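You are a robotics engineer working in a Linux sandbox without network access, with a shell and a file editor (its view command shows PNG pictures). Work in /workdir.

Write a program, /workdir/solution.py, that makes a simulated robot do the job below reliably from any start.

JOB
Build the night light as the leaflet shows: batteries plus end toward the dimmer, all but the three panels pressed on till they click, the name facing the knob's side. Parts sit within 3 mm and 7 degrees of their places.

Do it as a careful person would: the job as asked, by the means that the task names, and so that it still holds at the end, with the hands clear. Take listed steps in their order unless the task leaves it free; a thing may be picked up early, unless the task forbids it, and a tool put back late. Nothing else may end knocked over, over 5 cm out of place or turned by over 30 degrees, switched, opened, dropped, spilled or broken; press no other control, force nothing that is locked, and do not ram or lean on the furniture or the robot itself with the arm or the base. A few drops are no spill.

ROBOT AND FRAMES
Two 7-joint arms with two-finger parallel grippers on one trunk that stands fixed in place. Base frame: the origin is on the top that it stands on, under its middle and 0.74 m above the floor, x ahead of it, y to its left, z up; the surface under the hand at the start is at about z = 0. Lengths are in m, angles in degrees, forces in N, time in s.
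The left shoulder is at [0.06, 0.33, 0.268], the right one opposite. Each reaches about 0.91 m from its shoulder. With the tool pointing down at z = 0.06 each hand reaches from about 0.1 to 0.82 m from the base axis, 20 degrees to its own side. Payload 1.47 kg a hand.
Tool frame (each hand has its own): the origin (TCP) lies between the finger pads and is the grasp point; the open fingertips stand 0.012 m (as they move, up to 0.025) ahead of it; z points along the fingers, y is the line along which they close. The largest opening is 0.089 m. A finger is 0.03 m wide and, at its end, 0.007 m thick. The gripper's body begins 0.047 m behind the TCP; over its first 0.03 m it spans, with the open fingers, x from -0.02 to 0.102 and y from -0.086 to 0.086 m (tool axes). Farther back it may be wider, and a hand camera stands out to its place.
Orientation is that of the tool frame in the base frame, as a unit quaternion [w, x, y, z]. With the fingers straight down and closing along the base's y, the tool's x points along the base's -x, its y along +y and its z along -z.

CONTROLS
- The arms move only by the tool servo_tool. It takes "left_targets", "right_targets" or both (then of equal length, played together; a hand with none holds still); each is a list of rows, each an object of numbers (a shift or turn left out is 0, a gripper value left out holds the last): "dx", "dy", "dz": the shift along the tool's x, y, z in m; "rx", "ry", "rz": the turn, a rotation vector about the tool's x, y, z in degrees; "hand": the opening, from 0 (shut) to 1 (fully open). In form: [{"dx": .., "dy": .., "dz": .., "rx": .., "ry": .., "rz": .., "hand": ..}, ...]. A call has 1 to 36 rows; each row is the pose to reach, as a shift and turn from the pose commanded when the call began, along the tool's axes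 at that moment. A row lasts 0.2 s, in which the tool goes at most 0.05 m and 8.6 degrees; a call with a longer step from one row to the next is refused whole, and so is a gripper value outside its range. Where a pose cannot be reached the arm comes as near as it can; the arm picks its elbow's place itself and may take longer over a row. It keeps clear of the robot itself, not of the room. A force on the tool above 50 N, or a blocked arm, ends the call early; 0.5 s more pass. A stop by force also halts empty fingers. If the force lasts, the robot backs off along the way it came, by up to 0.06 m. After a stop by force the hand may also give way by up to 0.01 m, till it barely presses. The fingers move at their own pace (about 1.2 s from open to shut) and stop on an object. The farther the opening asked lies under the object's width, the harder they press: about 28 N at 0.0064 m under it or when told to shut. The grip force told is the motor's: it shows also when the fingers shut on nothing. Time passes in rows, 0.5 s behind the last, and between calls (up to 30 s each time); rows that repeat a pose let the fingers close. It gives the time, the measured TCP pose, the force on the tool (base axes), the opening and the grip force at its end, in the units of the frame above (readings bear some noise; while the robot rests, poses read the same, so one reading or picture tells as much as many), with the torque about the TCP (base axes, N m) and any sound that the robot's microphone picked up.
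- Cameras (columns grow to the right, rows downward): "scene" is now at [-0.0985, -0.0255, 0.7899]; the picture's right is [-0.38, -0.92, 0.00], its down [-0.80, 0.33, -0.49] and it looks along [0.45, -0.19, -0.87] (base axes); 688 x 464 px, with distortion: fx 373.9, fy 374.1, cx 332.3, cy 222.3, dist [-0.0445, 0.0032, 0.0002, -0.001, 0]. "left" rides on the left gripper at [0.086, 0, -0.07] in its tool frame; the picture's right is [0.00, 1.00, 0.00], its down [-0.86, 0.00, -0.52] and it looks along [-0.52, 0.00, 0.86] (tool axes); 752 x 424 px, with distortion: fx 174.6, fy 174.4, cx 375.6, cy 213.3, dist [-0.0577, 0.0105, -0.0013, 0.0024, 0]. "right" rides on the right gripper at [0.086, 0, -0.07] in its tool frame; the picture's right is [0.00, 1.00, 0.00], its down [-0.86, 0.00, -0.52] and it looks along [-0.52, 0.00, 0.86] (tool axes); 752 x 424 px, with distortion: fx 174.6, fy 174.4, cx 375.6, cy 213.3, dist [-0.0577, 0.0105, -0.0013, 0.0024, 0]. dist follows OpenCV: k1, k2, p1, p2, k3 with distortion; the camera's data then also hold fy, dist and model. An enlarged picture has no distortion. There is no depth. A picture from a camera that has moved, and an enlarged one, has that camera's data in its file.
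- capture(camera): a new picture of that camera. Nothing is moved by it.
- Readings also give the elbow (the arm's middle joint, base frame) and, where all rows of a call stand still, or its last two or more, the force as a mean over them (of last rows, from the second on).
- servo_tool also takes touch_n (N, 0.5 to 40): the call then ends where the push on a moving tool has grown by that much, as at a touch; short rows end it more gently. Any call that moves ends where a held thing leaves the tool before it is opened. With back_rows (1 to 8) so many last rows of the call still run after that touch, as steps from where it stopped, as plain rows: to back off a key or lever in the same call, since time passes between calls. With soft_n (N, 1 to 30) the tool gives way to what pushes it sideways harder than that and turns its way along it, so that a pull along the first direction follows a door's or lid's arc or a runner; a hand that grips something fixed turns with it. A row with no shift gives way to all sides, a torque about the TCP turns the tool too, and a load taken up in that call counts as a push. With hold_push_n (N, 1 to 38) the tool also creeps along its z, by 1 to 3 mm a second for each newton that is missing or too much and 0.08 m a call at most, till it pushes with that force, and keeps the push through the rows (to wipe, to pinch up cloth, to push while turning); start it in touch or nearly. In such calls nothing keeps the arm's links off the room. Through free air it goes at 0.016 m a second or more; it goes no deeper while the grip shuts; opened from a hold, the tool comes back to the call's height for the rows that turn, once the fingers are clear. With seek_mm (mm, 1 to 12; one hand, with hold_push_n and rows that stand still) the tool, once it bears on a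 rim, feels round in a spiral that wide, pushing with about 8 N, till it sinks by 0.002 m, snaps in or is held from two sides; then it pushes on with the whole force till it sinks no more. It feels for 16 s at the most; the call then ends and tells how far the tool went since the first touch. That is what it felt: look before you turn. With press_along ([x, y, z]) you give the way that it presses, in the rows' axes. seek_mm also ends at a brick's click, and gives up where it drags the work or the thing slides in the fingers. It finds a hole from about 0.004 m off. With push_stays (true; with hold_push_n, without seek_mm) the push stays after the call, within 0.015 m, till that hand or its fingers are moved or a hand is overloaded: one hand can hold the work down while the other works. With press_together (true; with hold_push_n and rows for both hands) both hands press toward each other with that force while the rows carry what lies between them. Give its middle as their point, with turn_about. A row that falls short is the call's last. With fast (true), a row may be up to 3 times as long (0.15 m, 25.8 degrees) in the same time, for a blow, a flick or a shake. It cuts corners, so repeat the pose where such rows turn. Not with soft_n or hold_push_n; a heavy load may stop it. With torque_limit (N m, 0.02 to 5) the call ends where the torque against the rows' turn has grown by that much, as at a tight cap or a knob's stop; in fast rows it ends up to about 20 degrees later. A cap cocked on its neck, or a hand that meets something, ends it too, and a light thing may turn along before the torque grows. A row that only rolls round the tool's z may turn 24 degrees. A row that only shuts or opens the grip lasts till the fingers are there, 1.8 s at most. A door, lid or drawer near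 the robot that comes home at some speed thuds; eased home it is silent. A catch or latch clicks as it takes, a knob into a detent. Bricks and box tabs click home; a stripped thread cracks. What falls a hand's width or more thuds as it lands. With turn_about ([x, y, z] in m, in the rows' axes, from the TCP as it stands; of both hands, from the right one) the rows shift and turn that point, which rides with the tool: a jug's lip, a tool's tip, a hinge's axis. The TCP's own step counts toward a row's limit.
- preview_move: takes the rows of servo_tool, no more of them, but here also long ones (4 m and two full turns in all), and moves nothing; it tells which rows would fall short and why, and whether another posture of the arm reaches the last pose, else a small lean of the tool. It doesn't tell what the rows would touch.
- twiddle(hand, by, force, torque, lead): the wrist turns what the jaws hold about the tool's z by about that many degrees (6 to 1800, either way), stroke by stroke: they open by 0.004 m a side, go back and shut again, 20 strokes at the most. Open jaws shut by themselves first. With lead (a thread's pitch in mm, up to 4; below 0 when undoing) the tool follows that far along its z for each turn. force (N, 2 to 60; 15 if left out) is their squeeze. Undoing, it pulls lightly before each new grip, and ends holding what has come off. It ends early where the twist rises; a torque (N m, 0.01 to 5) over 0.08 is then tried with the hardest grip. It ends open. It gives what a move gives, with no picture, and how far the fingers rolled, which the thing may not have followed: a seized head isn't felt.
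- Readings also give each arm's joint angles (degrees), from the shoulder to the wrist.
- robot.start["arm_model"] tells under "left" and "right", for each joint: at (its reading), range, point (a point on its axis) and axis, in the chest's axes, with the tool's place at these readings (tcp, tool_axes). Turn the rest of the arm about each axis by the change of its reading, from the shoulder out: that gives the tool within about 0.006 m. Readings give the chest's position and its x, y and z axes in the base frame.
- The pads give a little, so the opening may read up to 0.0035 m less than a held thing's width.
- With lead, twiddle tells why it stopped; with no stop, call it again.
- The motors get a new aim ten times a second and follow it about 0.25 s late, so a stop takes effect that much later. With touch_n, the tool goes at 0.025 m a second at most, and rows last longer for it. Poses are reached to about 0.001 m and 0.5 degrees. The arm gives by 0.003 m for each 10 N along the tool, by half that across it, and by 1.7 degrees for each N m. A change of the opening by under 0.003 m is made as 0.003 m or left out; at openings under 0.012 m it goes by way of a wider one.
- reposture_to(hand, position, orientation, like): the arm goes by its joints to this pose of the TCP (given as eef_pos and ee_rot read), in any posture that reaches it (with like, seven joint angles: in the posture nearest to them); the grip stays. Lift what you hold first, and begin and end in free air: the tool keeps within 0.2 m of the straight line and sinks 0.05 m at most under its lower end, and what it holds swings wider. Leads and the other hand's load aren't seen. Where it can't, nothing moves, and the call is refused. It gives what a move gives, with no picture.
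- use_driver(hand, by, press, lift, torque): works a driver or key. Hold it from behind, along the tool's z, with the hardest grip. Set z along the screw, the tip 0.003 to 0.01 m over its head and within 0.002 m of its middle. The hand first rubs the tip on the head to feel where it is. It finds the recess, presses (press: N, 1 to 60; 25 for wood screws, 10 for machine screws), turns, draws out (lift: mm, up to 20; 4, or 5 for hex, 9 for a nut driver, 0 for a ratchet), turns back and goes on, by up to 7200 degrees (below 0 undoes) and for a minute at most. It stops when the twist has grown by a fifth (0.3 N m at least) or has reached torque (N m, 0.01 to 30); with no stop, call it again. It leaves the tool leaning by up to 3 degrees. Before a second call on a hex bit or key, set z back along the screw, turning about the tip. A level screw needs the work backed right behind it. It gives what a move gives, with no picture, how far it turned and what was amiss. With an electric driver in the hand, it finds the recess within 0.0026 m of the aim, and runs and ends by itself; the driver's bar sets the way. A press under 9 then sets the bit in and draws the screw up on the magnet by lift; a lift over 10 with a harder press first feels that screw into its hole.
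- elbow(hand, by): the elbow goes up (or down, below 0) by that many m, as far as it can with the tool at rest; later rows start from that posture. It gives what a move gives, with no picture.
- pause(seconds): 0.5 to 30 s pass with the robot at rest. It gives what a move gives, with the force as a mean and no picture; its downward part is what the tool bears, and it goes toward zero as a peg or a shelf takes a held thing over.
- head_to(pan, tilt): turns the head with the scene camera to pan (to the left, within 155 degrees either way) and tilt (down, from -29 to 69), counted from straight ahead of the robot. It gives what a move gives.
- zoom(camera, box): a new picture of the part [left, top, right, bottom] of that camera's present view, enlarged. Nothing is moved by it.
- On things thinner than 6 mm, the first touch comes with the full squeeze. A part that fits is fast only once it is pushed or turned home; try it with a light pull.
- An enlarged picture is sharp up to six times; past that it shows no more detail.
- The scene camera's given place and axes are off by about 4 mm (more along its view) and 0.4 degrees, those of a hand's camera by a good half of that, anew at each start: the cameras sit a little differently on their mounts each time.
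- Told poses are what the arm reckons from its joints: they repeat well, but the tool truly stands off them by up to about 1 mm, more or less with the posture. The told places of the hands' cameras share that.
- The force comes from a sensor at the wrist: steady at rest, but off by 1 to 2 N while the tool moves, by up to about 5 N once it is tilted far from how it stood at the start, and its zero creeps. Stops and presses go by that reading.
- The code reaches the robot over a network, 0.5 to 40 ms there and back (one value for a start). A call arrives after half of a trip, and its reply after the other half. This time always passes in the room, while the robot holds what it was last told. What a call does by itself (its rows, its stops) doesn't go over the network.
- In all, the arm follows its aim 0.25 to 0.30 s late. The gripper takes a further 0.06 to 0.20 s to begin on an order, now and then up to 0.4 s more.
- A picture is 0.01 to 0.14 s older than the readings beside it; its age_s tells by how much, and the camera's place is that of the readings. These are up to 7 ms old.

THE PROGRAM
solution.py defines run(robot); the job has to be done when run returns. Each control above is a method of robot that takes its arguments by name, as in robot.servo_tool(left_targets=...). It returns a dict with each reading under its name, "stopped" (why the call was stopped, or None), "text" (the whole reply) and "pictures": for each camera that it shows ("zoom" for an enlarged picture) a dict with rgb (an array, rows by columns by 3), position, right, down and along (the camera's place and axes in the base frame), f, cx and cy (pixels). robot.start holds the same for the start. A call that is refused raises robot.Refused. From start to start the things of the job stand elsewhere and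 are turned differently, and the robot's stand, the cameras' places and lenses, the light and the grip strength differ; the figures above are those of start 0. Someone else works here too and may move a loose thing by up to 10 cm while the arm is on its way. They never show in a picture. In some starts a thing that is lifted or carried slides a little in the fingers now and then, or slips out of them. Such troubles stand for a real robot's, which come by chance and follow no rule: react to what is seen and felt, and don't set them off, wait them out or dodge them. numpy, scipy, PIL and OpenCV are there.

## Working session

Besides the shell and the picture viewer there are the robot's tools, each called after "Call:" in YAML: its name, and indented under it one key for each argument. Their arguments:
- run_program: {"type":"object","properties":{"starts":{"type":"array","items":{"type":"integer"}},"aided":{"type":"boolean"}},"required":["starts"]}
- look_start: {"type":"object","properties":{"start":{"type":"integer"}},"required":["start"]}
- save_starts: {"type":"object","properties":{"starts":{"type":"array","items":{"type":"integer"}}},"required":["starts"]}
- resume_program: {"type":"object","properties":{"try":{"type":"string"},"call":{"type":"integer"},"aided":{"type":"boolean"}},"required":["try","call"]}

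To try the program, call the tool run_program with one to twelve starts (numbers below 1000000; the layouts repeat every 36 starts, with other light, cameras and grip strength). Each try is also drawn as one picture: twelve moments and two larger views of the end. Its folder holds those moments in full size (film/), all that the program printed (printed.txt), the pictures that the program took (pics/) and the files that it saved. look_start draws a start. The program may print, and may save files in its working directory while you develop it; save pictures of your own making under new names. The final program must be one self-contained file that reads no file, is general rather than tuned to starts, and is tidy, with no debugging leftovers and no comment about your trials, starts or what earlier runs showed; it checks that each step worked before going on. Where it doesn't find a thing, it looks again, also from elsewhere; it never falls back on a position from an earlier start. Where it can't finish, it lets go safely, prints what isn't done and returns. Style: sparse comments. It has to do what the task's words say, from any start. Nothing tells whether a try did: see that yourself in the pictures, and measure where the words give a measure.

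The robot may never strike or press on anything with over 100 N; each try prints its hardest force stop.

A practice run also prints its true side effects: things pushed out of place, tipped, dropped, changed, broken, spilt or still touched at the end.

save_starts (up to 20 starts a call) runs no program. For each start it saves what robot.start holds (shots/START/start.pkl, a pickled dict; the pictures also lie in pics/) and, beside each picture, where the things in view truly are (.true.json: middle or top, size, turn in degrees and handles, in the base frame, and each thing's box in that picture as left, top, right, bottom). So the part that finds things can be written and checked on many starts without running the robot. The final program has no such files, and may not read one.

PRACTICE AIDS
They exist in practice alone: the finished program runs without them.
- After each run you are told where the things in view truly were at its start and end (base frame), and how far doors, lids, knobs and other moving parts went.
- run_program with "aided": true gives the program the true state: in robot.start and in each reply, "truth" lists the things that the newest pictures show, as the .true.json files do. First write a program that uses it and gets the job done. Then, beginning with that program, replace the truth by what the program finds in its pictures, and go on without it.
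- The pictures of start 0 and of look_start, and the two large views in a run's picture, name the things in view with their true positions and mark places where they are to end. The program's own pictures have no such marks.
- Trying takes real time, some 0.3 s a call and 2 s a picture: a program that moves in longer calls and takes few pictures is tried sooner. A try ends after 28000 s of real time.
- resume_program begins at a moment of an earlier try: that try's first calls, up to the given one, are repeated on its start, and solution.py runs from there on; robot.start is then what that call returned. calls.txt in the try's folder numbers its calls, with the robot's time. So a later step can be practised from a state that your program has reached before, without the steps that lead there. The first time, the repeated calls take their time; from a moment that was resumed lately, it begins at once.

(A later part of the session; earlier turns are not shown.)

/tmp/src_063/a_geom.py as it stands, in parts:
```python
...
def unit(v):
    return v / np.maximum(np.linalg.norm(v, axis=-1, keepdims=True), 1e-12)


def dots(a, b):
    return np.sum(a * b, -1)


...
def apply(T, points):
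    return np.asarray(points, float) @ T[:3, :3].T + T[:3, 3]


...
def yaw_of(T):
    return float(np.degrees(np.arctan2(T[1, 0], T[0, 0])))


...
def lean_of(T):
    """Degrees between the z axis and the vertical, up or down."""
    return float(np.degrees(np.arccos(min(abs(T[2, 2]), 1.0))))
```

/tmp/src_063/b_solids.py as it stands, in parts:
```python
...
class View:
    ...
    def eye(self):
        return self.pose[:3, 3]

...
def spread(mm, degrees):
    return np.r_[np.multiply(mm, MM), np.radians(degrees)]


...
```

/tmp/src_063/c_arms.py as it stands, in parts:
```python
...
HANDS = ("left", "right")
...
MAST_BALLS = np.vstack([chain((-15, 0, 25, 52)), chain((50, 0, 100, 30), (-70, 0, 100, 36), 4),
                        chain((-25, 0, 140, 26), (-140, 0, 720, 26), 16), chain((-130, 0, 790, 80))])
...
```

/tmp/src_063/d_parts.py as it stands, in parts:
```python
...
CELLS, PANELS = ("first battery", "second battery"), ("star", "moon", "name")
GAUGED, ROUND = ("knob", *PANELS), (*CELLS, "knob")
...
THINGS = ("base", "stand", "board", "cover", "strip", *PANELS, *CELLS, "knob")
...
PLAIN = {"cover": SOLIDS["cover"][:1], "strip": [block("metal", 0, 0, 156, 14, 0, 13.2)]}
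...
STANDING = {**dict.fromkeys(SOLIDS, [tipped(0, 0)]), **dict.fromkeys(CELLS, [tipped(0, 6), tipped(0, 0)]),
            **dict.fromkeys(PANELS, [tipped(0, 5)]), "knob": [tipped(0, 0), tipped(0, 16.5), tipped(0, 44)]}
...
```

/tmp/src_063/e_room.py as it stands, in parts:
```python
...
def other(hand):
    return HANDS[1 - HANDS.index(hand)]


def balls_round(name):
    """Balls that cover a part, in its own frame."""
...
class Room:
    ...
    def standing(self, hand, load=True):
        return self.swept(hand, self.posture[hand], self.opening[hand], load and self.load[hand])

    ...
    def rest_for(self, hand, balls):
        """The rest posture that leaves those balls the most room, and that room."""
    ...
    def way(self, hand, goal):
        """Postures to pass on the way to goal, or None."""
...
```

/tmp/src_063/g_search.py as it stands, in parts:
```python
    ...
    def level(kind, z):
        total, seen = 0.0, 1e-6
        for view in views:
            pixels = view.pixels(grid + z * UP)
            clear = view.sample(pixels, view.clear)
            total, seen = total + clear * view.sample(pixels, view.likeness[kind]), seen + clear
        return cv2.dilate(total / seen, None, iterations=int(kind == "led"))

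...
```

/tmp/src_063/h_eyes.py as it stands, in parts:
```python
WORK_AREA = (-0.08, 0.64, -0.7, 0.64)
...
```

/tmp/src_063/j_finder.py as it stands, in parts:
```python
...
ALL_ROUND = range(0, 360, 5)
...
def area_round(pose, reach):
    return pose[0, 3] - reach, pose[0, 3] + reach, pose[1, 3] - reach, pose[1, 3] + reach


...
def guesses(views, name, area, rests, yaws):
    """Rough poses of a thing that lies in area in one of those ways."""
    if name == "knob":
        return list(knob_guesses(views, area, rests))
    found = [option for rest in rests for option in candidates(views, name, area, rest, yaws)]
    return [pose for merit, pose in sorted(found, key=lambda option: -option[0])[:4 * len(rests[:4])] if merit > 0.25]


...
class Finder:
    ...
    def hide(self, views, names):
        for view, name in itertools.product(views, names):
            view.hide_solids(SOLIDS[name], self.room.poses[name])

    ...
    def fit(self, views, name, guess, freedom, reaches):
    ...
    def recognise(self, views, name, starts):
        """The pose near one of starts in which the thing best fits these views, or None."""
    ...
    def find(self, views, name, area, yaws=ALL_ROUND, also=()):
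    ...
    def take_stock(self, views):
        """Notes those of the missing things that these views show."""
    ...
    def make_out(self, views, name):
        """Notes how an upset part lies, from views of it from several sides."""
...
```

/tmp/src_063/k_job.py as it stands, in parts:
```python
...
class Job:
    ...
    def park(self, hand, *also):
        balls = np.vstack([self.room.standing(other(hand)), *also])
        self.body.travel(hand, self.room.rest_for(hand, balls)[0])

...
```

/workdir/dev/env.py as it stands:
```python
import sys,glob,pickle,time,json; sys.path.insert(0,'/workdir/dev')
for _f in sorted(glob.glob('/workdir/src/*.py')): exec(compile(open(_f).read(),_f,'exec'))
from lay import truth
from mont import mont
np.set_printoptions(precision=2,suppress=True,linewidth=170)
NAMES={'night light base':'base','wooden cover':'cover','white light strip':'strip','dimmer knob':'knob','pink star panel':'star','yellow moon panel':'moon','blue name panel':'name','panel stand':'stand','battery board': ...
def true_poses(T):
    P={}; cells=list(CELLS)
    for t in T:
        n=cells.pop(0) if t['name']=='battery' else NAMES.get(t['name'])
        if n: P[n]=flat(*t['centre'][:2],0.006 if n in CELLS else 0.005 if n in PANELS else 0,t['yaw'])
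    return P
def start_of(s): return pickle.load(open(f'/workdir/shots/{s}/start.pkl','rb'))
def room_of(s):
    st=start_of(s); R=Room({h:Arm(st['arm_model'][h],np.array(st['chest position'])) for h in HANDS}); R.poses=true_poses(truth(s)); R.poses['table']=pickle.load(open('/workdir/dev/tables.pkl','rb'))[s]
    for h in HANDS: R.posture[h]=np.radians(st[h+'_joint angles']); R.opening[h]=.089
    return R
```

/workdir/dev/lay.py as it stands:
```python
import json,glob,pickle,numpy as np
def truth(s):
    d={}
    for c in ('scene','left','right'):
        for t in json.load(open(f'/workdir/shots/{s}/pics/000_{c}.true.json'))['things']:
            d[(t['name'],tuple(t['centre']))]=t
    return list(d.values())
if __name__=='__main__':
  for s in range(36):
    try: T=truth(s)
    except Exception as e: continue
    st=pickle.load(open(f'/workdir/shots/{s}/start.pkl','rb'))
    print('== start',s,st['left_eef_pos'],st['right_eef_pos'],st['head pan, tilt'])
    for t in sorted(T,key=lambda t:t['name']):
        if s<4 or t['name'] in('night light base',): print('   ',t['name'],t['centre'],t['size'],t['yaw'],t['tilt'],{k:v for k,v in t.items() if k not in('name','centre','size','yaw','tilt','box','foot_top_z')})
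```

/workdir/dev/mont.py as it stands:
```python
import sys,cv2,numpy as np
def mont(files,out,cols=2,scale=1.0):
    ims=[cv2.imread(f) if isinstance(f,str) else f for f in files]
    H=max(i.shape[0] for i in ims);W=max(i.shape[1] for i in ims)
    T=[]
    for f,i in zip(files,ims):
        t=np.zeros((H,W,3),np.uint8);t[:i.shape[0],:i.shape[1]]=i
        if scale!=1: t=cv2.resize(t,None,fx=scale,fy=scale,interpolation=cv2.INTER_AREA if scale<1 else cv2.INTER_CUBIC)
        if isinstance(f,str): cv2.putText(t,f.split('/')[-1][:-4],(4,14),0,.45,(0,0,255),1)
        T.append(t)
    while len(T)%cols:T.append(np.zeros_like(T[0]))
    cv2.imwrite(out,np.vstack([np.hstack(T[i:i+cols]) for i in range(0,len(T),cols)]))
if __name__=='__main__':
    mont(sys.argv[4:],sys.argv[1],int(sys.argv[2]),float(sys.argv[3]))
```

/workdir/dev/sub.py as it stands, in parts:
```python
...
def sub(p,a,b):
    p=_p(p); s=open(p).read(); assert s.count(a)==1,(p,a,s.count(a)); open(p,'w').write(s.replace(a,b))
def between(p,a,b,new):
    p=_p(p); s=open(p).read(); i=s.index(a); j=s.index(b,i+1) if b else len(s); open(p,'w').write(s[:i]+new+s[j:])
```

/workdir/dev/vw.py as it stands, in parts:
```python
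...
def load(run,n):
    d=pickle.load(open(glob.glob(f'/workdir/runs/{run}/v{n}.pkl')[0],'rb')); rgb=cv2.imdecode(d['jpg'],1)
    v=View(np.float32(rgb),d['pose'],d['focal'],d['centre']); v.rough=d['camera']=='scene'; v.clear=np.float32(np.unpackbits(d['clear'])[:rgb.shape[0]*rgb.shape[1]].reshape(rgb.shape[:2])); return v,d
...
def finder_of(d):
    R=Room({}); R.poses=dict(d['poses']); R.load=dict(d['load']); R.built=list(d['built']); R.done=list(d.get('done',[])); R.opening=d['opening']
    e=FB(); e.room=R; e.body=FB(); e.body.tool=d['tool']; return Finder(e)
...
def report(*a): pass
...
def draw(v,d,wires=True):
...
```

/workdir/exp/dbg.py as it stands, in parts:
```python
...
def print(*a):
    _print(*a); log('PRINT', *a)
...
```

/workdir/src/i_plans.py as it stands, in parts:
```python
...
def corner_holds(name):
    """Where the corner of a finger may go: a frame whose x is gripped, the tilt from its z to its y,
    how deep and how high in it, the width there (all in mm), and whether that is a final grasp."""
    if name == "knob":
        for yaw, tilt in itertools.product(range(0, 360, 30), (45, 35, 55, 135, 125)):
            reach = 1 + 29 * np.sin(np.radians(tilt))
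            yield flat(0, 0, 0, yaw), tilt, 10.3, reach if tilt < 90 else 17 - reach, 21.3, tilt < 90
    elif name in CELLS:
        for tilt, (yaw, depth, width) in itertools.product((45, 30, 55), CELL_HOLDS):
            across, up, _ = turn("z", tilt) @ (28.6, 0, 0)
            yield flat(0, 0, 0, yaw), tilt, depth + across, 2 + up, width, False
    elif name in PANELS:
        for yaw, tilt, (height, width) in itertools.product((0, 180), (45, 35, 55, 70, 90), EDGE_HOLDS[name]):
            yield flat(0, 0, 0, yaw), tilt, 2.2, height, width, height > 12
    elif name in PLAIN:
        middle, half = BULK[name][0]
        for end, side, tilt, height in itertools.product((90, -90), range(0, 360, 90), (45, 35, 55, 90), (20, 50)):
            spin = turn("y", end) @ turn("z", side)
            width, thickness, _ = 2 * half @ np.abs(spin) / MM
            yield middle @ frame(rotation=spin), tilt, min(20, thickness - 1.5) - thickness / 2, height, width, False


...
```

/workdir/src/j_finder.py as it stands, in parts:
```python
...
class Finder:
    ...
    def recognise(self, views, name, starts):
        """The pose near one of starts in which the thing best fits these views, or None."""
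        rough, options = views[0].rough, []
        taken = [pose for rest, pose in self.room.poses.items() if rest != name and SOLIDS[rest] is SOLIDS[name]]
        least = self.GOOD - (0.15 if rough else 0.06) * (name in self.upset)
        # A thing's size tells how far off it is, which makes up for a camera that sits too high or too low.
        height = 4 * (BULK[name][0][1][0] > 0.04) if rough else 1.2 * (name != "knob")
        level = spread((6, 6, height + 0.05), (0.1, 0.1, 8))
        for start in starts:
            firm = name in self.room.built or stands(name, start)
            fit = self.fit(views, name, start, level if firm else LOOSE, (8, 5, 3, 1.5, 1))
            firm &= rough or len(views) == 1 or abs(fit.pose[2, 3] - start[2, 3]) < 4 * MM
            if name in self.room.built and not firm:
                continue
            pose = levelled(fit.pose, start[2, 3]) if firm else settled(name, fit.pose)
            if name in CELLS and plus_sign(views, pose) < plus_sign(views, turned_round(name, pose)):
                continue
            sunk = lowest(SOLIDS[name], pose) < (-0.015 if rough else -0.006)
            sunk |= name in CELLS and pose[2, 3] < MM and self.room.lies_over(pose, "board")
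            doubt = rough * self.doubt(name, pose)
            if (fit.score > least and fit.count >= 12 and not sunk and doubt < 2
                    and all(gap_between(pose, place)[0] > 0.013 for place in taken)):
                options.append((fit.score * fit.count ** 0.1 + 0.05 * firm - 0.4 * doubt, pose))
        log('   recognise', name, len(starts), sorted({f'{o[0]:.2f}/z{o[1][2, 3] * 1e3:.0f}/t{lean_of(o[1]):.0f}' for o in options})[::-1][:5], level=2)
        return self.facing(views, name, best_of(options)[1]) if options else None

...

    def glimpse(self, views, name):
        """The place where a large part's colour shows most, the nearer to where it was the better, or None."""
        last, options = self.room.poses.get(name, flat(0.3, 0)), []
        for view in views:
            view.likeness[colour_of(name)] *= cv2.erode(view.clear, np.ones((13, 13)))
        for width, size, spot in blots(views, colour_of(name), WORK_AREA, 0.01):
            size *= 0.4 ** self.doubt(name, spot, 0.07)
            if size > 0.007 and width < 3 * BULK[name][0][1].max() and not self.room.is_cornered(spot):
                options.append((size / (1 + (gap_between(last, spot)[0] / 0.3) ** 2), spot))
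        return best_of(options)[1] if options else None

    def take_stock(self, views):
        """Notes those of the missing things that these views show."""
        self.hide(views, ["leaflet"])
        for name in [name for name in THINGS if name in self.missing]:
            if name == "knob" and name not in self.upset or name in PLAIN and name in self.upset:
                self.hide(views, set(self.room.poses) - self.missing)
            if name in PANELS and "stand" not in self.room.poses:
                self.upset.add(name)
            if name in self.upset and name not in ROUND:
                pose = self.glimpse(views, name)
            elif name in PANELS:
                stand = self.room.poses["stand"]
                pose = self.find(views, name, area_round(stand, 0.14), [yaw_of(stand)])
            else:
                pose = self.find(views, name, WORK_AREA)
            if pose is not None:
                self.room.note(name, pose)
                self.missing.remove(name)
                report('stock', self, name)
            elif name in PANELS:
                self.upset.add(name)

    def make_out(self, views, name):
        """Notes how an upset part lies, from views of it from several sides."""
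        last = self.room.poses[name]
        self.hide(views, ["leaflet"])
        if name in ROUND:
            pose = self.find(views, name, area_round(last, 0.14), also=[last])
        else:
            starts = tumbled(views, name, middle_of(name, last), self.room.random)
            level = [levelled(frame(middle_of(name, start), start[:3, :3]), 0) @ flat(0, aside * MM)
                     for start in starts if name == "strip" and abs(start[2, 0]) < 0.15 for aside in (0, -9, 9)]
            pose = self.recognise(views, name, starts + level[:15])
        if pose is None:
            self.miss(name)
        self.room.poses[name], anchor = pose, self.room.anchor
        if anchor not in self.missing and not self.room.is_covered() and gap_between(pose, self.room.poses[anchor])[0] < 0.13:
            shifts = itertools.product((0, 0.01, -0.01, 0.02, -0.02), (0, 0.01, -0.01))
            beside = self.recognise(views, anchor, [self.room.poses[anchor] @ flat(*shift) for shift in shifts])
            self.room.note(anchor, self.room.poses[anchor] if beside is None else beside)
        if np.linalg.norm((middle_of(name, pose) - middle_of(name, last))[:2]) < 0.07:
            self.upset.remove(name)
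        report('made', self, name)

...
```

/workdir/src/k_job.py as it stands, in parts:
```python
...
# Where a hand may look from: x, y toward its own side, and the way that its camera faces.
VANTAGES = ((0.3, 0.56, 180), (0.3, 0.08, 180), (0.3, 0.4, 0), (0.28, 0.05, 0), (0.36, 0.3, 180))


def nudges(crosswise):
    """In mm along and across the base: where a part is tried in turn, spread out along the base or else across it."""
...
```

```bash
cd /workdir/dev; cat ../src/f_body.py; cat sub.py; cat > t_hide2.py <<'EOF'
from vw import *
def hidden(eye,balls,pts):
    rays=unit(pts-eye); to=balls[:,:3]-eye
    return np.any(rays@to.T>np.sqrt(np.maximum(dots(to,to)-balls[:,3]**2,1e-6)),1)
v,d=load('065_start534',5); eye=v.eye
print(np.array([start_of(s)['pictures']['scene']['position'] for s in range(0,36,4)]), [start_of(s)['chest position'] for s in range(3)])
for name,S in dict(none=np.zeros((0,4)),a=np.array([[.02,0,.6,.08]]),b=np.array([[.03,0,.58,.1],[.2,0,.4,.2]]),c=np.array([[.05,0,.56,.12]])).items():
  print('--',name); n_h=0; ch=[]
  for s in range(36):
    R=room_of(s); P=R.poses; R.poses={k:P[k] for k in ('table','leaflet')}
    out=[]
    for h in HANDS:
        q,g=R.rest_for(h,np.vstack([R.standing(other(h)),S])); w=R.way(h,q); R.posture[h]=q; out.append((*np.degrees(q[:2]).round().astype(int).tolist(),w and len(w)))
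    balls=np.vstack([R.standing(h) for h in HANDS]+[MAST_BALLS[:-2]])
    hid={n:hidden(eye,balls,apply(P[n],balls_round(n)[:,:3])).mean().round(2) for n in THINGS if n in P}
    hid={n:float(x) for n,x in hid.items() if x>.15 and n!='cover'}
    ch.append(tuple(out))
    if hid: print(s,out,hid)
  import collections; print(collections.Counter(ch).most_common())
EOF
OMP_NUM_THREADS=1 PYTHONPATH=.:$PYTHONPATH python3 t_hide2.py
```

```text
# ---------------------------------------------------------------- moving and taking pictures

ROW_KEYS = ("dx", "dy", "dz", "rx", "ry", "rz")
FULL_OPENING = 0.089


class Trouble(Exception):
    """A step did not go as it should."""


# A picture that shows too little can also end a step in the arithmetic.
MISHAPS = (Trouble, ArithmeticError, LookupError, ValueError, cv2.error)


def camera_pose(picture):
    axes = np.c_[picture["right"], picture["down"], picture["along"]]
    return frame(picture["position"], Rotation.from_matrix(axes).as_matrix())


class Body:
    """The robot's controls. Every reading is passed on to the room."""

    def __init__(self, robot):
        start = robot.start
        self.robot = robot
        self.room = Room({hand: Arm(start["arm_model"][hand], np.array(start["chest position"])) for hand in HANDS})
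        self.tool, self.force, self.clicks, self.at_rest = {}, {}, 0, True
        self.read(start)

    def read(self, reply):
        for hand in HANDS:
            w, *xyz = reply[f"{hand}_ee_rot"]
            self.tool[hand] = frame(reply[f"{hand}_eef_pos"], Rotation.from_quat([*xyz, w]).as_matrix())
            self.force[hand] = np.array(reply[f"{hand}_ft_force"])
            self.room.posture[hand] = np.radians(reply[f"{hand}_joint angles"])
            self.room.opening[hand] = reply[f"{hand}_opening"]

    def call(self, control, **arguments):
        try:
            reply = getattr(self.robot, control)(**arguments)
        except self.robot.Refused as refusal:
            raise Trouble(f"{control} was refused: {refusal}") from None
        heard = str(reply.get("heard", ""))
        self.clicks += "snap" in heard or "click" in heard
        if "left_eef_pos" in reply:
            self.read(reply)
            self.at_rest = control == "pause"
        return reply

    def shift(self, hand, change, step=0.03, touch=None):
        """Moves the tool straight by change, given in its own frame. True if a touch ended the move."""
        total = untwist(change)
        total[3:] = np.degrees(total[3:])
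        count = int(max(np.linalg.norm(total[:3]) / step, np.linalg.norm(total[3:]) / 7) + 1)
        if count > 36:
            half = twist(untwist(change) / 2)
            return self.shift(hand, half, step, touch) or self.shift(hand, inv(half) @ change, step, touch)
        rows = [dict(zip(ROW_KEYS, map(float, total * (i + 1) / count))) for i in range(count)]
        reply = self.call("servo_tool", **{f"{hand}_targets": rows}, **({"touch_n": touch} if touch else {}))
        if "out of reach" in reply["text"]:
            raise Trouble(f"the {hand} hand fell short")
        if reply["stopped"] and not (touch and "as was asked" in reply["stopped"]):
            raise Trouble(reply["stopped"])
        return bool(reply["stopped"])

    def slide(self, hand, target, step=0.03, touch=None):
        return self.shift(hand, inv(self.tool[hand]) @ target, step, touch)

    def nudge(self, hand, offset, step=0.03, touch=None):
        return self.shift(hand, frame(offset @ self.tool[hand][:3, :3]), step, touch)

    def grip(self, hand, opening):
        if abs(opening - self.room.opening[hand]) > 1.5 * MM:
            self.call("servo_tool", **{f"{hand}_targets": [{"hand": float(min(opening / FULL_OPENING, 1.0))}]})

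    def reposture(self, hand, q, halvings=2):
        tool = self.room.arms[hand].tool_at(q)[0]
        x, y, z, w = Rotation.from_matrix(tool[:3, :3]).as_quat().tolist()
        try:
            reply = self.call("reposture_to", hand=hand, position=tool[:3, 3].tolist(),
                              orientation=[w, x, y, z], like=np.degrees(q).tolist())
        except Trouble:
            if not halvings:
                raise
            self.reposture(hand, (self.room.posture[hand] + q) / 2, halvings - 1)
            return self.reposture(hand, q, halvings - 1)
        if reply["stopped"]:
            raise Trouble(reply["stopped"])
        if self.room.apart(hand, q, self.room.posture[hand]) > 0.08:
            raise Trouble(f"the {hand} arm took another posture")

    def steps_to(self, hand, q):
        """The postures to stop at on the way to q. A load goes in short steps, so that it is not flung away if it falls."""
        start, load = self.room.posture[hand], self.room.load[hand]
        count = np.max(np.abs(q - start) / (1, 1, 1, 1, 1, 1, 2))
        if load:
            path = [middle_of(load[0], tool @ load[1])[:2] for tool in self.room.arms[hand].tool_at(np.linspace(start, q, 9))]
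            count = max(count, 8 * np.linalg.norm(np.diff(path, axis=0), axis=1).max() / (0.04 if load[0] in ROUND else 0.055))
        return np.linspace(start, q, int(count) + 2)[1:]

    def travel(self, hand, goal):
        """Takes the arm to a posture by a free way; one that can't be reached is not planned again."""
        if self.room.apart(hand, goal, self.room.posture[hand]) < 0.004:
            return
        self.room.barred[hand].append(goal)
        way = self.room.way(hand, goal)
        if way is None:
            raise Trouble(f"the {hand} arm has no free way")
        for node in way:
            for q in self.steps_to(hand, node):
                self.reposture(hand, q)
        self.room.barred[hand].pop()

    def picture(self, control, **arguments):
        if not self.at_rest:
            self.call("pause", seconds=0.5)
        return self.call(control, **arguments)["pictures"]
import glob
def _p(p): return '/workdir/'+p if '/' in p else glob.glob(f'/workdir/src/{p}*.py')[0]
def sub(p,a,b):
    p=_p(p); s=open(p).read(); assert s.count(a)==1,(p,a,s.count(a)); open(p,'w').write(s.replace(a,b))
def between(p,a,b,new):
    p=_p(p); s=open(p).read(); i=s.index(a); j=s.index(b,i+1) if b else len(s); open(p,'w').write(s[:i]+new+s[j:])
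[[-0.1  -0.03  0.79]
 [-0.1  -0.03  0.79]
 [-0.1  -0.02  0.79]
 [-0.1  -0.02  0.78]
 [-0.1  -0.02  0.79]
 [-0.1  -0.03  0.79]
 [-0.1  -0.03  0.79]
 [-0.1  -0.02  0.79]
 [-0.1  -0.    0.79]] [[0.0, 0.0001, 0.2679], [0.0, -0.0001, 0.268], [0.0001, 0.0001, 0.268]]
-- none
5 [(55, -8, 1), (90, -8, 2)] {'name': 0.58}
8 [(55, -8, 1), (90, -8, 2)] {'stand': 0.48, 'moon': 1.0, 'name': 0.85}
15 [(55, -8, 1), (90, -8, 1)] {'stand': 0.35, 'star': 1.0, 'moon': 0.75, 'name': 0.23}
16 [(55, -8, 1), (90, -8, 2)] {'name': 0.27}
19 [(20, -8, 1), (20, 10, 1)] {'strip': 0.5}
22 [(55, -8, 1), (90, -8, 2)] {'name': 0.85}
27 [(20, 10, 1), (20, -8, 1)] {'knob': 0.25}
34 [(55, -8, 1), (90, -8, 2)] {'name': 0.5}
[(((20, 10, 1), (20, -8, 1)), 8), (((55, -8, 1), (90, -8, 2)), 7), (((55, -8, 1), (20, -8, 1)), 5), (((55, 10, 1), (20, -8, 1)), 4), (((20, -8, 1), (20, 10, 1)), 3), (((20, -8, 1), (20, -8, 1)), 2), (((20, 10, 1), (55, -8, 1)), 1), (((55, -8, 1), (90, -8, 1)), 1), (((55, -8, 1), (20, 10, 1)), 1), (((55, -8, 1), (55, -8, 2)), 1), (((20, -8, 1), (90, -8, 1)), 1), (((55, -8, 1), (55, -8, 1)), 1), (((20, 10, 1), (90, -8, 1)), 1)]
-- a
19 [(20, -8, 1), (20, 10, 1)] {'strip': 0.5}
27 [(20, 10, 1), (20, -8, 1)] {'knob': 0.25}
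[(((20, 10, 1), (20, -8, 1)), 8), (((55, -8, 1), (55, -8, 1)), 8), (((55, -8, 1), (20, -8, 1)), 5), (((55, 10, 1), (20, -8, 1)), 4), (((20, -8, 1), (20, 10, 1)), 3), (((20, 10, 1), (55, -8, 1)), 2), (((20, -8, 1), (20, -8, 1)), 2), (((55, -8, 1), (55, -8, 2)), 2), (((55, -8, 1), (20, 10, 1)), 1), (((20, -8, 1), (55, -8, 1)), 1)]
-- b
19 [(20, -8, 1), (20, -8, 1)] {'strip': 0.5}
[(((20, -8, 1), (20, -8, 1)), 36)]
-- c
15 [(20, -8, 1), (55, 10, 1)] {'name': 0.38}
19 [(20, -8, 1), (20, 10, 1)] {'strip': 0.5}
27 [(20, 10, 1), (20, -8, 1)] {'knob': 0.25}
[(((55, 10, 1), (20, -8, 1)), 10), (((20, 10, 1), (20, -8, 1)), 8), (((20, -8, 1), (55, 10, 1)), 7), (((20, -8, 1), (20, -8, 1)), 4), (((20, -8, 1), (20, 10, 1)), 3), (((20, 10, 1), (55, 10, 1)), 2), (((55, 10, 1), (20, 10, 1)), 1), (((55, 10, 1), (20, -8, 2)), 1)]
```

```bash
cd /workdir/dev; cat > e22.py <<'EOF'
from sub import *
sub('k','''(0.28, 0.05, 0), (0.36, 0.3, 180))
''','''(0.28, 0.05, 0), (0.36, 0.3, 180))
# The ball in which a hand would hide much of the table from the scene camera.
BEFORE_CAMERA = (0.02, 0, 0.6, 0.08)
''')
sub('k','''        for hand in HANDS:
            self.park(hand)
        for hand in free:''','''        for hand in HANDS:
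            self.park(hand, BEFORE_CAMERA)
        for hand in free:''')
sub('j','''    def glimpse(self, views, name):''','''    def in_stand(self, views, name):
        """The pose of a panel that these views show upright in the stand, or None."""
        stand = self.room.poses.get("stand")
        starts = [] if stand is None else guesses(views, name, area_round(stand, 0.14), STANDING[name], [yaw_of(stand)])
        return self.recognise(views, name, starts)

    def find_stand(self, views):
        """The stand's pose, if a panel shows in it; an empty one may be part of another wooden thing."""
        pose = self.find(views, "stand", WORK_AREA)
        if pose is None:
            return None
        self.room.poses["stand"] = pose
        filled = any(self.in_stand(views, name) is not None for name in PANELS)
        del self.room.poses["stand"]
        return pose if filled else None

    def glimpse(self, views, name):''')
between('j','''            if name in PANELS and "stand" not in self.room.poses:''','''    def make_out(''','''            if name in PANELS:
                pose = self.in_stand(views, name)
                self.upset.discard(name)
            elif name == "stand":
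                pose = self.find_stand(views)
            else:
                pose = None if name in self.upset and name in PLAIN else self.find(views, name, WORK_AREA)
XXX
''')
EOF
echo
```

```text
(no output)
```

```bash
cd /workdir/dev; cat > e22.py <<'EOF'
from sub import *
sub('k','''(0.28, 0.05, 0), (0.36, 0.3, 180))
''','''(0.28, 0.05, 0), (0.36, 0.3, 180))
# The ball in which a hand would hide much of the table from the scene camera.
BEFORE_CAMERA = (0.02, 0, 0.6, 0.08)
''')
sub('k','''        for hand in HANDS:
            self.park(hand)
        for hand in free:''','''        for hand in HANDS:
            self.park(hand, BEFORE_CAMERA)
        for hand in free:''')
sub('j','''    def glimpse(self, views, name):''','''    def in_stand(self, views, name):
        stand = self.room.poses["stand"]
        return self.recognise(views, name, guesses(views, name, area_round(stand, 0.14), STANDING[name], [yaw_of(stand)]))

    def find_stand(self, views):
        """Notes the stand if a panel shows in it; an empty one may be part of another wooden thing."""
        pose = self.find(views, "stand", WORK_AREA)
        if pose is not None:
            self.room.poses["stand"] = pose
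            if any(self.in_stand(views, name) is not None for name in PANELS):
                self.missing.remove("stand")
                report('stock', self, "stand")
            else:
                del self.room.poses["stand"]

    def glimpse(self, views, name):''')
sub('j','''        for name in [name for name in THINGS if name in self.missing]:
''','''        if "stand" in self.missing:
            self.find_stand(views)
        for name in [name for name in THINGS if name in self.missing - {"stand"}]:
''')
sub('j','''                stand = self.room.poses["stand"]
                pose = self.find(views, name, area_round(stand, 0.14), [yaw_of(stand)])
''','''                pose = self.in_stand(views, name)
''')
sub('j','''            pose = self.recognise(views, name, starts + level[:15])
''','''            if name in PANELS:
                starts += guesses(views, name, area_round(last, 0.14), STANDING[name], ALL_ROUND)
            pose = self.recognise(views, name, starts + level[:15])
''')
sub('j','''        self.hide(views, ["leaflet"])
        if name in ROUND:
''','''        self.hide(views, ["leaflet"])
        if name in PANELS and "stand" in self.missing:
            self.find_stand(views)
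        if name in ROUND:
''')
EOF
cp -r ../src /tmp/src_065; PYTHONPATH=.:$PYTHONPATH python3 e22.py; cat > t_stand.py <<'EOF'
from vw import *
import env
env.log=lambda *a,level=1: print(*a)
T={NAMES.get(t['name']):t for t in load('065_start534',15)[1]['truth']}
for n in PANELS: print(n,T[n]['centre'],T[n]['yaw']) if n in T else 0
print('-- overview and hand views, stand missing')
for ns in ((4,5,6,7,8,9),(10,),(12,),(13,),(14,)):
    vs=[load('065_start534',n) for n in ns]; F=finder_of(vs[0][1]); F.room.poses.pop('stand',None); F.missing={'stand'}; F.upset=set(PANELS)
    F.take_stock([v for v,_ in vs]); print(ns,F.missing, F.room.poses.get('stand',np.eye(4))[:3,3])
for mode in ('missing','never'):
  for name in PANELS:
    print('-- make_out',mode,name)
    vs=[load('065_start534',n) for n in (15,16,17)]; F=finder_of(vs[0][1]); F.room.poses.pop('stand',None); F.missing={'stand'} if mode=='missing' else set(); F.upset=set(PANELS)
    t=time.time()
    try: F.make_out([v for v,_ in vs],name); P=F.room.poses[name]; print(P[:3,3]*1e3,yaw_of(P),lean_of(P),F.upset,F.missing,time.time()-t)
    except Trouble as e: print(e)
EOF
OMP_NUM_THREADS=1 PYTHONPATH=.:$PYTHONPATH python3 t_stand.py
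```

```text
star [0.425, -0.189, 0.046] -79.0
moon [0.44, -0.263, 0.046] -79.0
name [0.458, -0.356, 0.06] -79.0
-- overview and hand views, stand missing
   recognise stand 4 []
(4, 5, 6, 7, 8, 9) {'stand'} [0. 0. 0.]
   recognise stand 4 []
(10,) {'stand'} [0. 0. 0.]
   recognise stand 4 []
(12,) {'stand'} [0. 0. 0.]
   recognise stand 4 ['1.27/z0/t0', '1.26/z0/t0', '1.25/z0/t0']
   recognise star 0 []
   recognise moon 0 []
   recognise name 0 []
(13,) {'stand'} [0. 0. 0.]
   recognise stand 4 ['1.28/z0/t0']
   recognise star 3 ['1.57/z5/t0']
(14,) set() [ 0.44 -0.28  0.  ]
-- make_out missing star
   recognise stand 4 []
   recognise star 17 []
the star is not where it seemed to be
-- make_out missing moon
   recognise stand 4 []
   recognise moon 19 ['1.14/z5/t0', '1.10/z5/t0']
[ 439.79 -262.76    5.  ] 101.98884045423485 0.0 {'name', 'star'} {'stand'} 3.438539981842041
-- make_out missing name
   recognise stand 4 []
   recognise name 20 ['1.36/z5/t0', '1.32/z5/t0', '1.26/z5/t0', '1.25/z5/t0']
[ 458.58 -356.04    5.  ] 101.49600345902768 8.537736462515939e-07 {'moon', 'star'} {'stand'} 2.987257957458496
-- make_out never star
   recognise star 17 []
the star is not where it seemed to be
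-- make_out never moon
   recognise moon 19 ['1.14/z5/t0', '1.10/z5/t0']
[ 439.79 -262.76    5.  ] 101.98884045423485 0.0 {'name', 'star'} set() 3.144660472869873
-- make_out never name
   recognise name 20 ['1.36/z5/t0', '1.32/z5/t0', '1.26/z5/t0', '1.25/z5/t0']
[ 458.58 -356.04    5.  ] 101.49600345902768 8.537736462515939e-07 {'moon', 'star'} set() 2.202224016189575
```

```bash
cd /workdir/dev; cat > t_stand2.py <<'EOF'
from vw import *
vs=[load('065_start534',n) for n in (15,16,17)]; d=vs[0][1]; views=[v for v,_ in vs]
TP=true_poses(d['truth'])
F=finder_of(d); F.room.poses.pop('stand',None); F.upset=set(PANELS); F.hide(views,['leaflet'])
print({n:(p[:3,3]*1e3).round() for n,p in F.room.poses.items()})
level = spread((6, 6, 1.25), (0.1, 0.1, 8))
def show(tag,name,start):
    f=F.fit(views,name,start,level,(8,5,3,1.5,1)); print(tag,name,round(f.score,2),f.count,f.pose[:3,3]*1e3,round(yaw_of(f.pose),1))
for g in guesses(views,'stand',WORK_AREA,STANDING['stand'],ALL_ROUND): show('guess','stand',g)
show('true','stand',TP['stand']); show('true','star',TP['star'])
for g in guesses(views,'star',area_round(TP['star'],.14),STANDING['star'],ALL_ROUND): show('guess','star',g)
for n in PANELS: F.room.poses.pop(n)
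print('no panels'); show('true','stand',TP['stand']); show('true','star',TP['star'])
F.room.poses['stand']=TP['stand']; print('stand known');show('true','star',TP['star'])
for n in PANELS: F.room.poses[n]=TP[n]
print('all known'); show('true','stand',TP['stand']); show('true','star',TP['star'])
ims=[]
for v,dd in vs:
    dd=dict(dd,poses=F.room.poses); ims.append(draw(v,dd))
mont(ims,'/workdir/pics/m.png',2,1.0)
EOF
OMP_NUM_THREADS=1 PYTHONPATH=.:$PYTHONPATH python3 t_stand2.py
```

```text
{'table': array([335., -80.,   0.]), 'leaflet': array([ 638., -156.,    0.]), 'base': array([407.,  16.,   0.]), 'board': array([157.,   6.,   0.]), 'cover': array([ 146., -164.,    0.]), 'strip': array([477., 214.,   0.]), 'star': array([ 466., -198.,    0.]), 'moon': array([ 483., -275.,    0.]), 'first battery': array([180.,  19.,   6.]), 'second battery': array([137.,  -7.,   6.]), 'knob': array([161., 109.,   0.]), 'name': array([ 497., -352.,    0.])}
guess stand 0.59 189 [ 443.98 -282.6    -0.2 ] 101.4
guess stand 0.37 129 [ 440.1  -263.02   -0.52] 101.4
guess stand 0.34 124 [ 437.13 -247.99   -0.67] 101.3
guess stand 0.38 113 [ 448.91 -306.64   -0.66] 101.3
true stand 0.58 188 [ 443.98 -282.6    -0.2 ] -78.6
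true star 0.57 154 [ 424.83 -189.12    5.01] -79.0
guess star 0.57 154 [ 424.83 -189.12    5.01] 101.0
no panels
true stand 0.5 194 [ 443.96 -282.6    -0.17] -78.6
true star 0.57 154 [ 424.83 -189.12    5.01] -79.0
stand known
true star 0.87 211 [ 424.85 -189.21    4.99] -79.0
all known
true stand 0.65 185 [ 444.06 -282.62   -0.46] -78.6
true star 0.87 211 [ 424.85 -189.21    4.99] -79.0
```

View /workdir/pics/m.png

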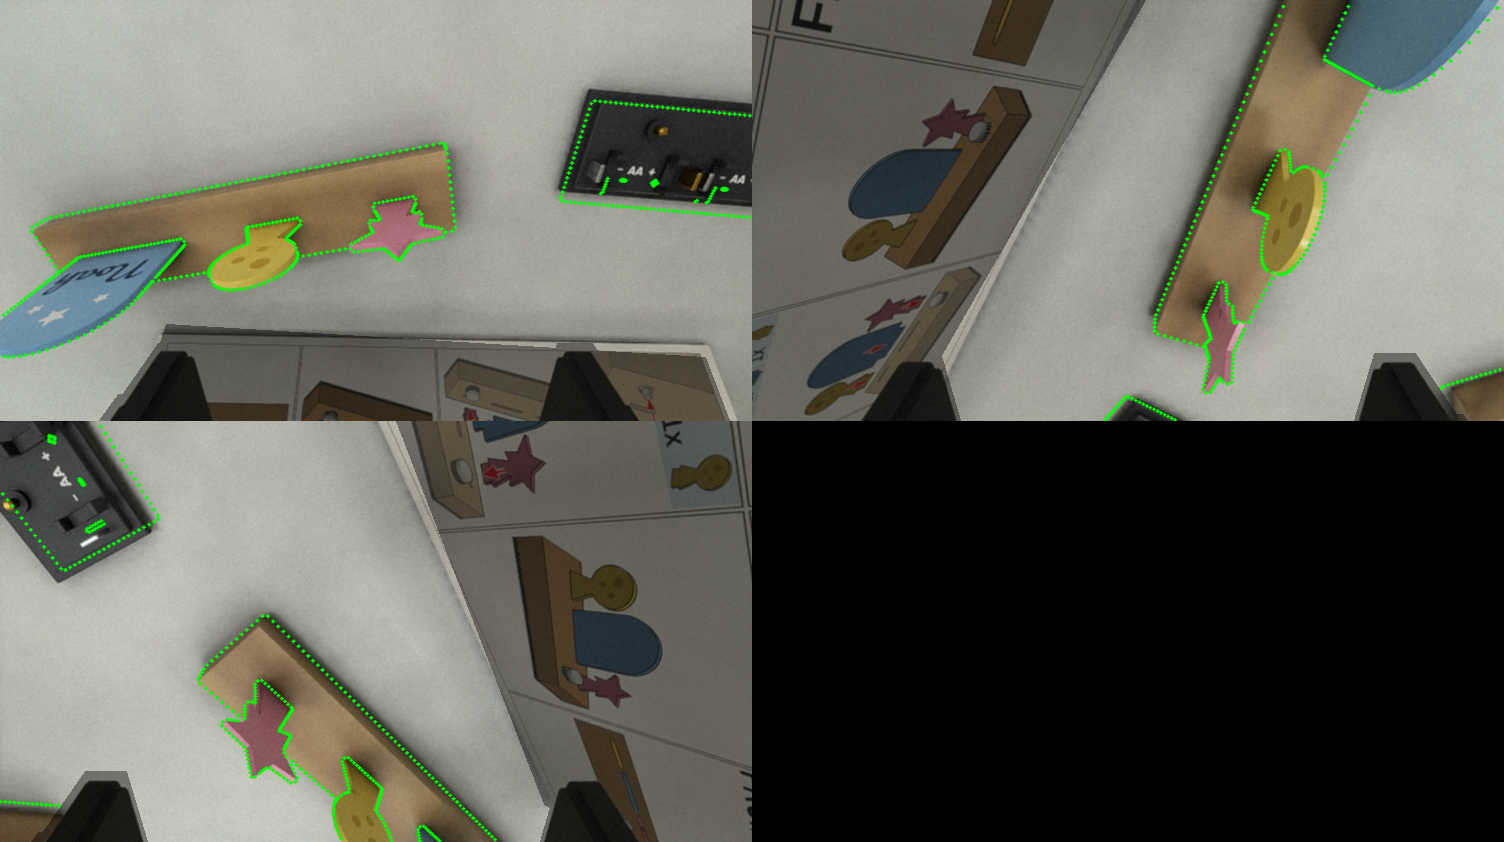

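```bash
cd /workdir/dev; cat > e22b.py <<'EOF'
from sub import *
sub('j','''        least = self.GOOD - (0.15 if rough else 0.06) * (name in self.upset)
''','''        least = 0.45 if name == "stand" else self.GOOD - (0.15 if rough else 0.06) * (name in self.upset)
''')
EOF
PYTHONPATH=.:$PYTHONPATH python3 e22b.py; OMP_NUM_THREADS=1 PYTHONPATH=.:$PYTHONPATH python3 t_stand.py; cat ../runs/064_start545/printed.txt
```

```text
star [0.425, -0.189, 0.046] -79.0
moon [0.44, -0.263, 0.046] -79.0
name [0.458, -0.356, 0.06] -79.0
-- overview and hand views, stand missing
   recognise stand 4 []
(4, 5, 6, 7, 8, 9) {'stand'} [0. 0. 0.]
   recognise stand 4 ['1.02/z0/t0']
   recognise star 0 []
   recognise moon 0 []
   recognise name 0 []
(10,) {'stand'} [0. 0. 0.]
   recognise stand 4 ['0.91/z0/t0', '0.73/z0/t0']
   recognise star 0 []
   recognise moon 0 []
   recognise name 0 []
(12,) {'stand'} [0. 0. 0.]
   recognise stand 4 ['1.27/z0/t0', '1.26/z0/t0', '1.25/z0/t0']
   recognise star 0 []
   recognise moon 0 []
   recognise name 0 []
(13,) {'stand'} [0. 0. 0.]
   recognise stand 4 ['1.28/z0/t0', '0.82/z0/t0', '0.79/z0/t0']
   recognise star 3 ['1.57/z5/t0']
(14,) set() [ 0.44 -0.28  0.  ]
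-- make_out missing star
   recognise stand 4 ['1.04/z0/t0']
   recognise star 1 ['1.53/z5/t0']
   recognise star 17 ['1.53/z5/t0', '1.49/z5/t0']
[ 424.85 -189.23    5.  ] 100.99288368457226 0.0 {'name', 'moon'} set() 4.692145347595215
-- make_out missing moon
   recognise stand 4 ['1.04/z0/t0']
   recognise star 1 ['1.53/z5/t0']
   recognise moon 19 ['1.32/z5/t0', '1.31/z5/t0']
[ 439.55 -263.06    5.  ] 101.75221259317307 0.0 {'star', 'name'} set() 4.590210676193237
-- make_out missing name
   recognise stand 4 ['1.04/z0/t0']
   recognise star 1 ['1.53/z5/t0']
   recognise name 20 ['1.67/z5/t0', '1.60/z5/t0', '1.58/z5/t0']
[ 458.19 -355.37    5.  ] 101.4258377470115 0.0 {'star', 'moon'} set() 3.6261887550354004
-- make_out never star
   recognise star 17 []
the star is not where it seemed to be
-- make_out never moon
   recognise moon 19 ['1.14/z5/t0', '1.10/z5/t0']
[ 439.79 -262.76    5.  ] 101.98884045423485 0.0 {'star', 'name'} set() 2.798846960067749
-- make_out never name
   recognise name 20 ['1.36/z5/t0', '1.32/z5/t0', '1.26/z5/t0', '1.25/z5/t0']
[ 458.58 -356.04    5.  ] 101.49600345902768 8.537736462515939e-07 {'star', 'moon'} set() 2.2822513580322266
Trouble: stopped in row 1 (right hand): the held thing left the tool; the commanded pose is now the measured one.
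Trouble: stopped (left hand): the held thing left the tool; the commanded pose is now the measured one.
Trouble: no hand can take the star.
Trouble: no hand can take the star.
Trouble: no hand can take the star.
Trouble: no hand can take the star.
Trouble: the fingers missed the star.
Trouble: the fingers missed the star.
Trouble: the right hand met something.
Trouble: the moon lies differently.
The night light is built.
```

View /workdir/runs/064_start545/film.png

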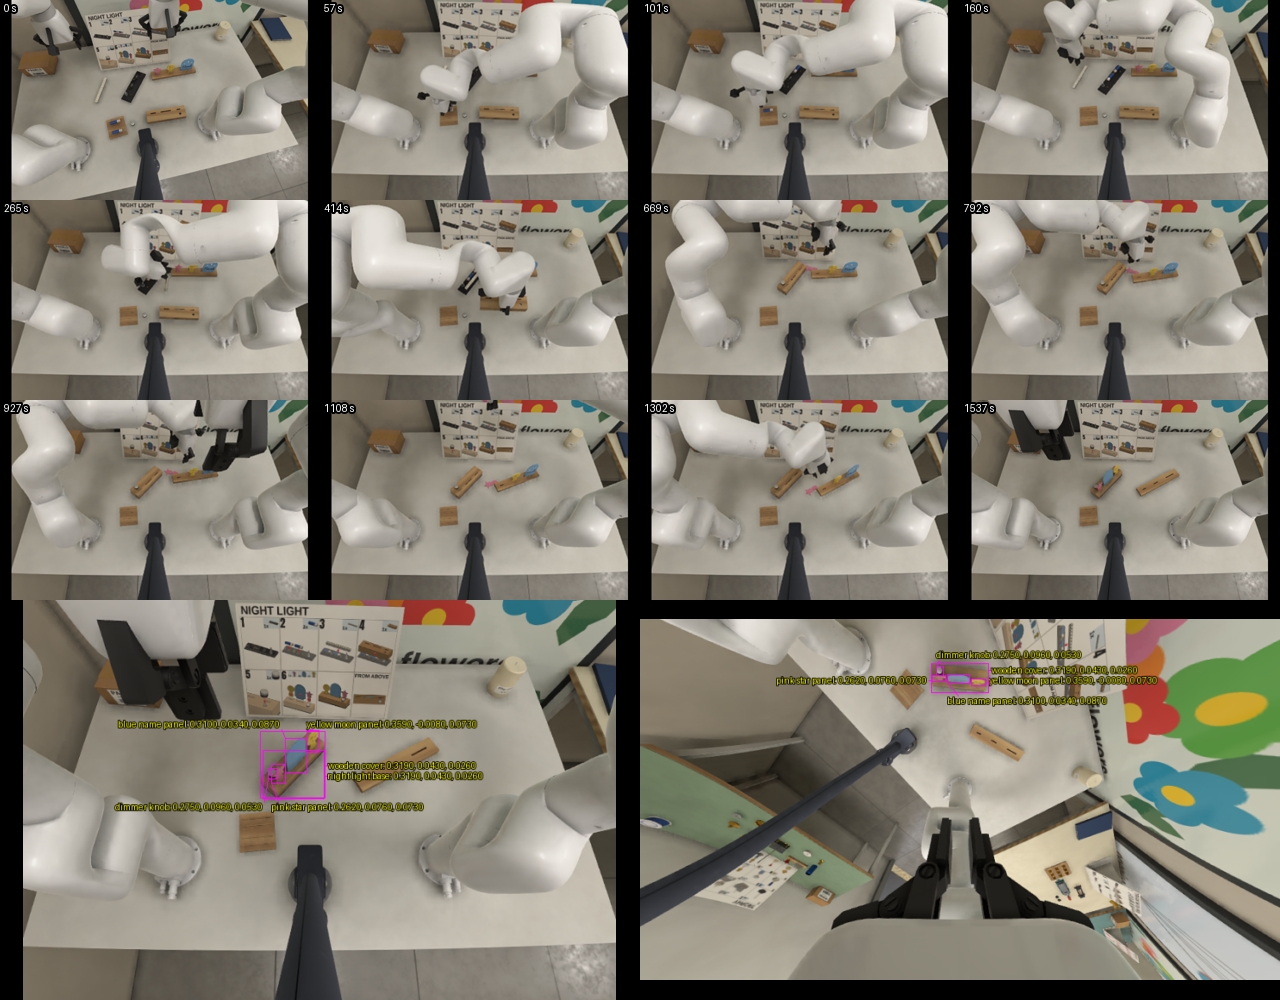

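```bash
cd /workdir/runs/064_start545; ls film | head -30; ls pics | wc -l; ls pics | tail -5; wc -l calls.txt; sed -n 1,6p calls.txt | cut -c1-200; grep -n "left the tool\|as was asked" calls.txt | cut -c1-200 | head -30
```

```text
00_0s.png
01_57s.png
02_101s.png
03_160s.png
04_265s.png
05_414s.png
06_669s.png
07_792s.png
08_927s.png
09_1108s.png
10_1302s.png
11_1537s.png
326
979_zoom.png
983_zoom.json
983_zoom.png
991_zoom.json
991_zoom.png
1117 calls.txt
1 6.9 s reposture_to
2 9.2 s reposture_to
3 11.3 s reposture_to
4 13.4 s reposture_to
5 14.4 s pause
6 14.4 s zoom
```

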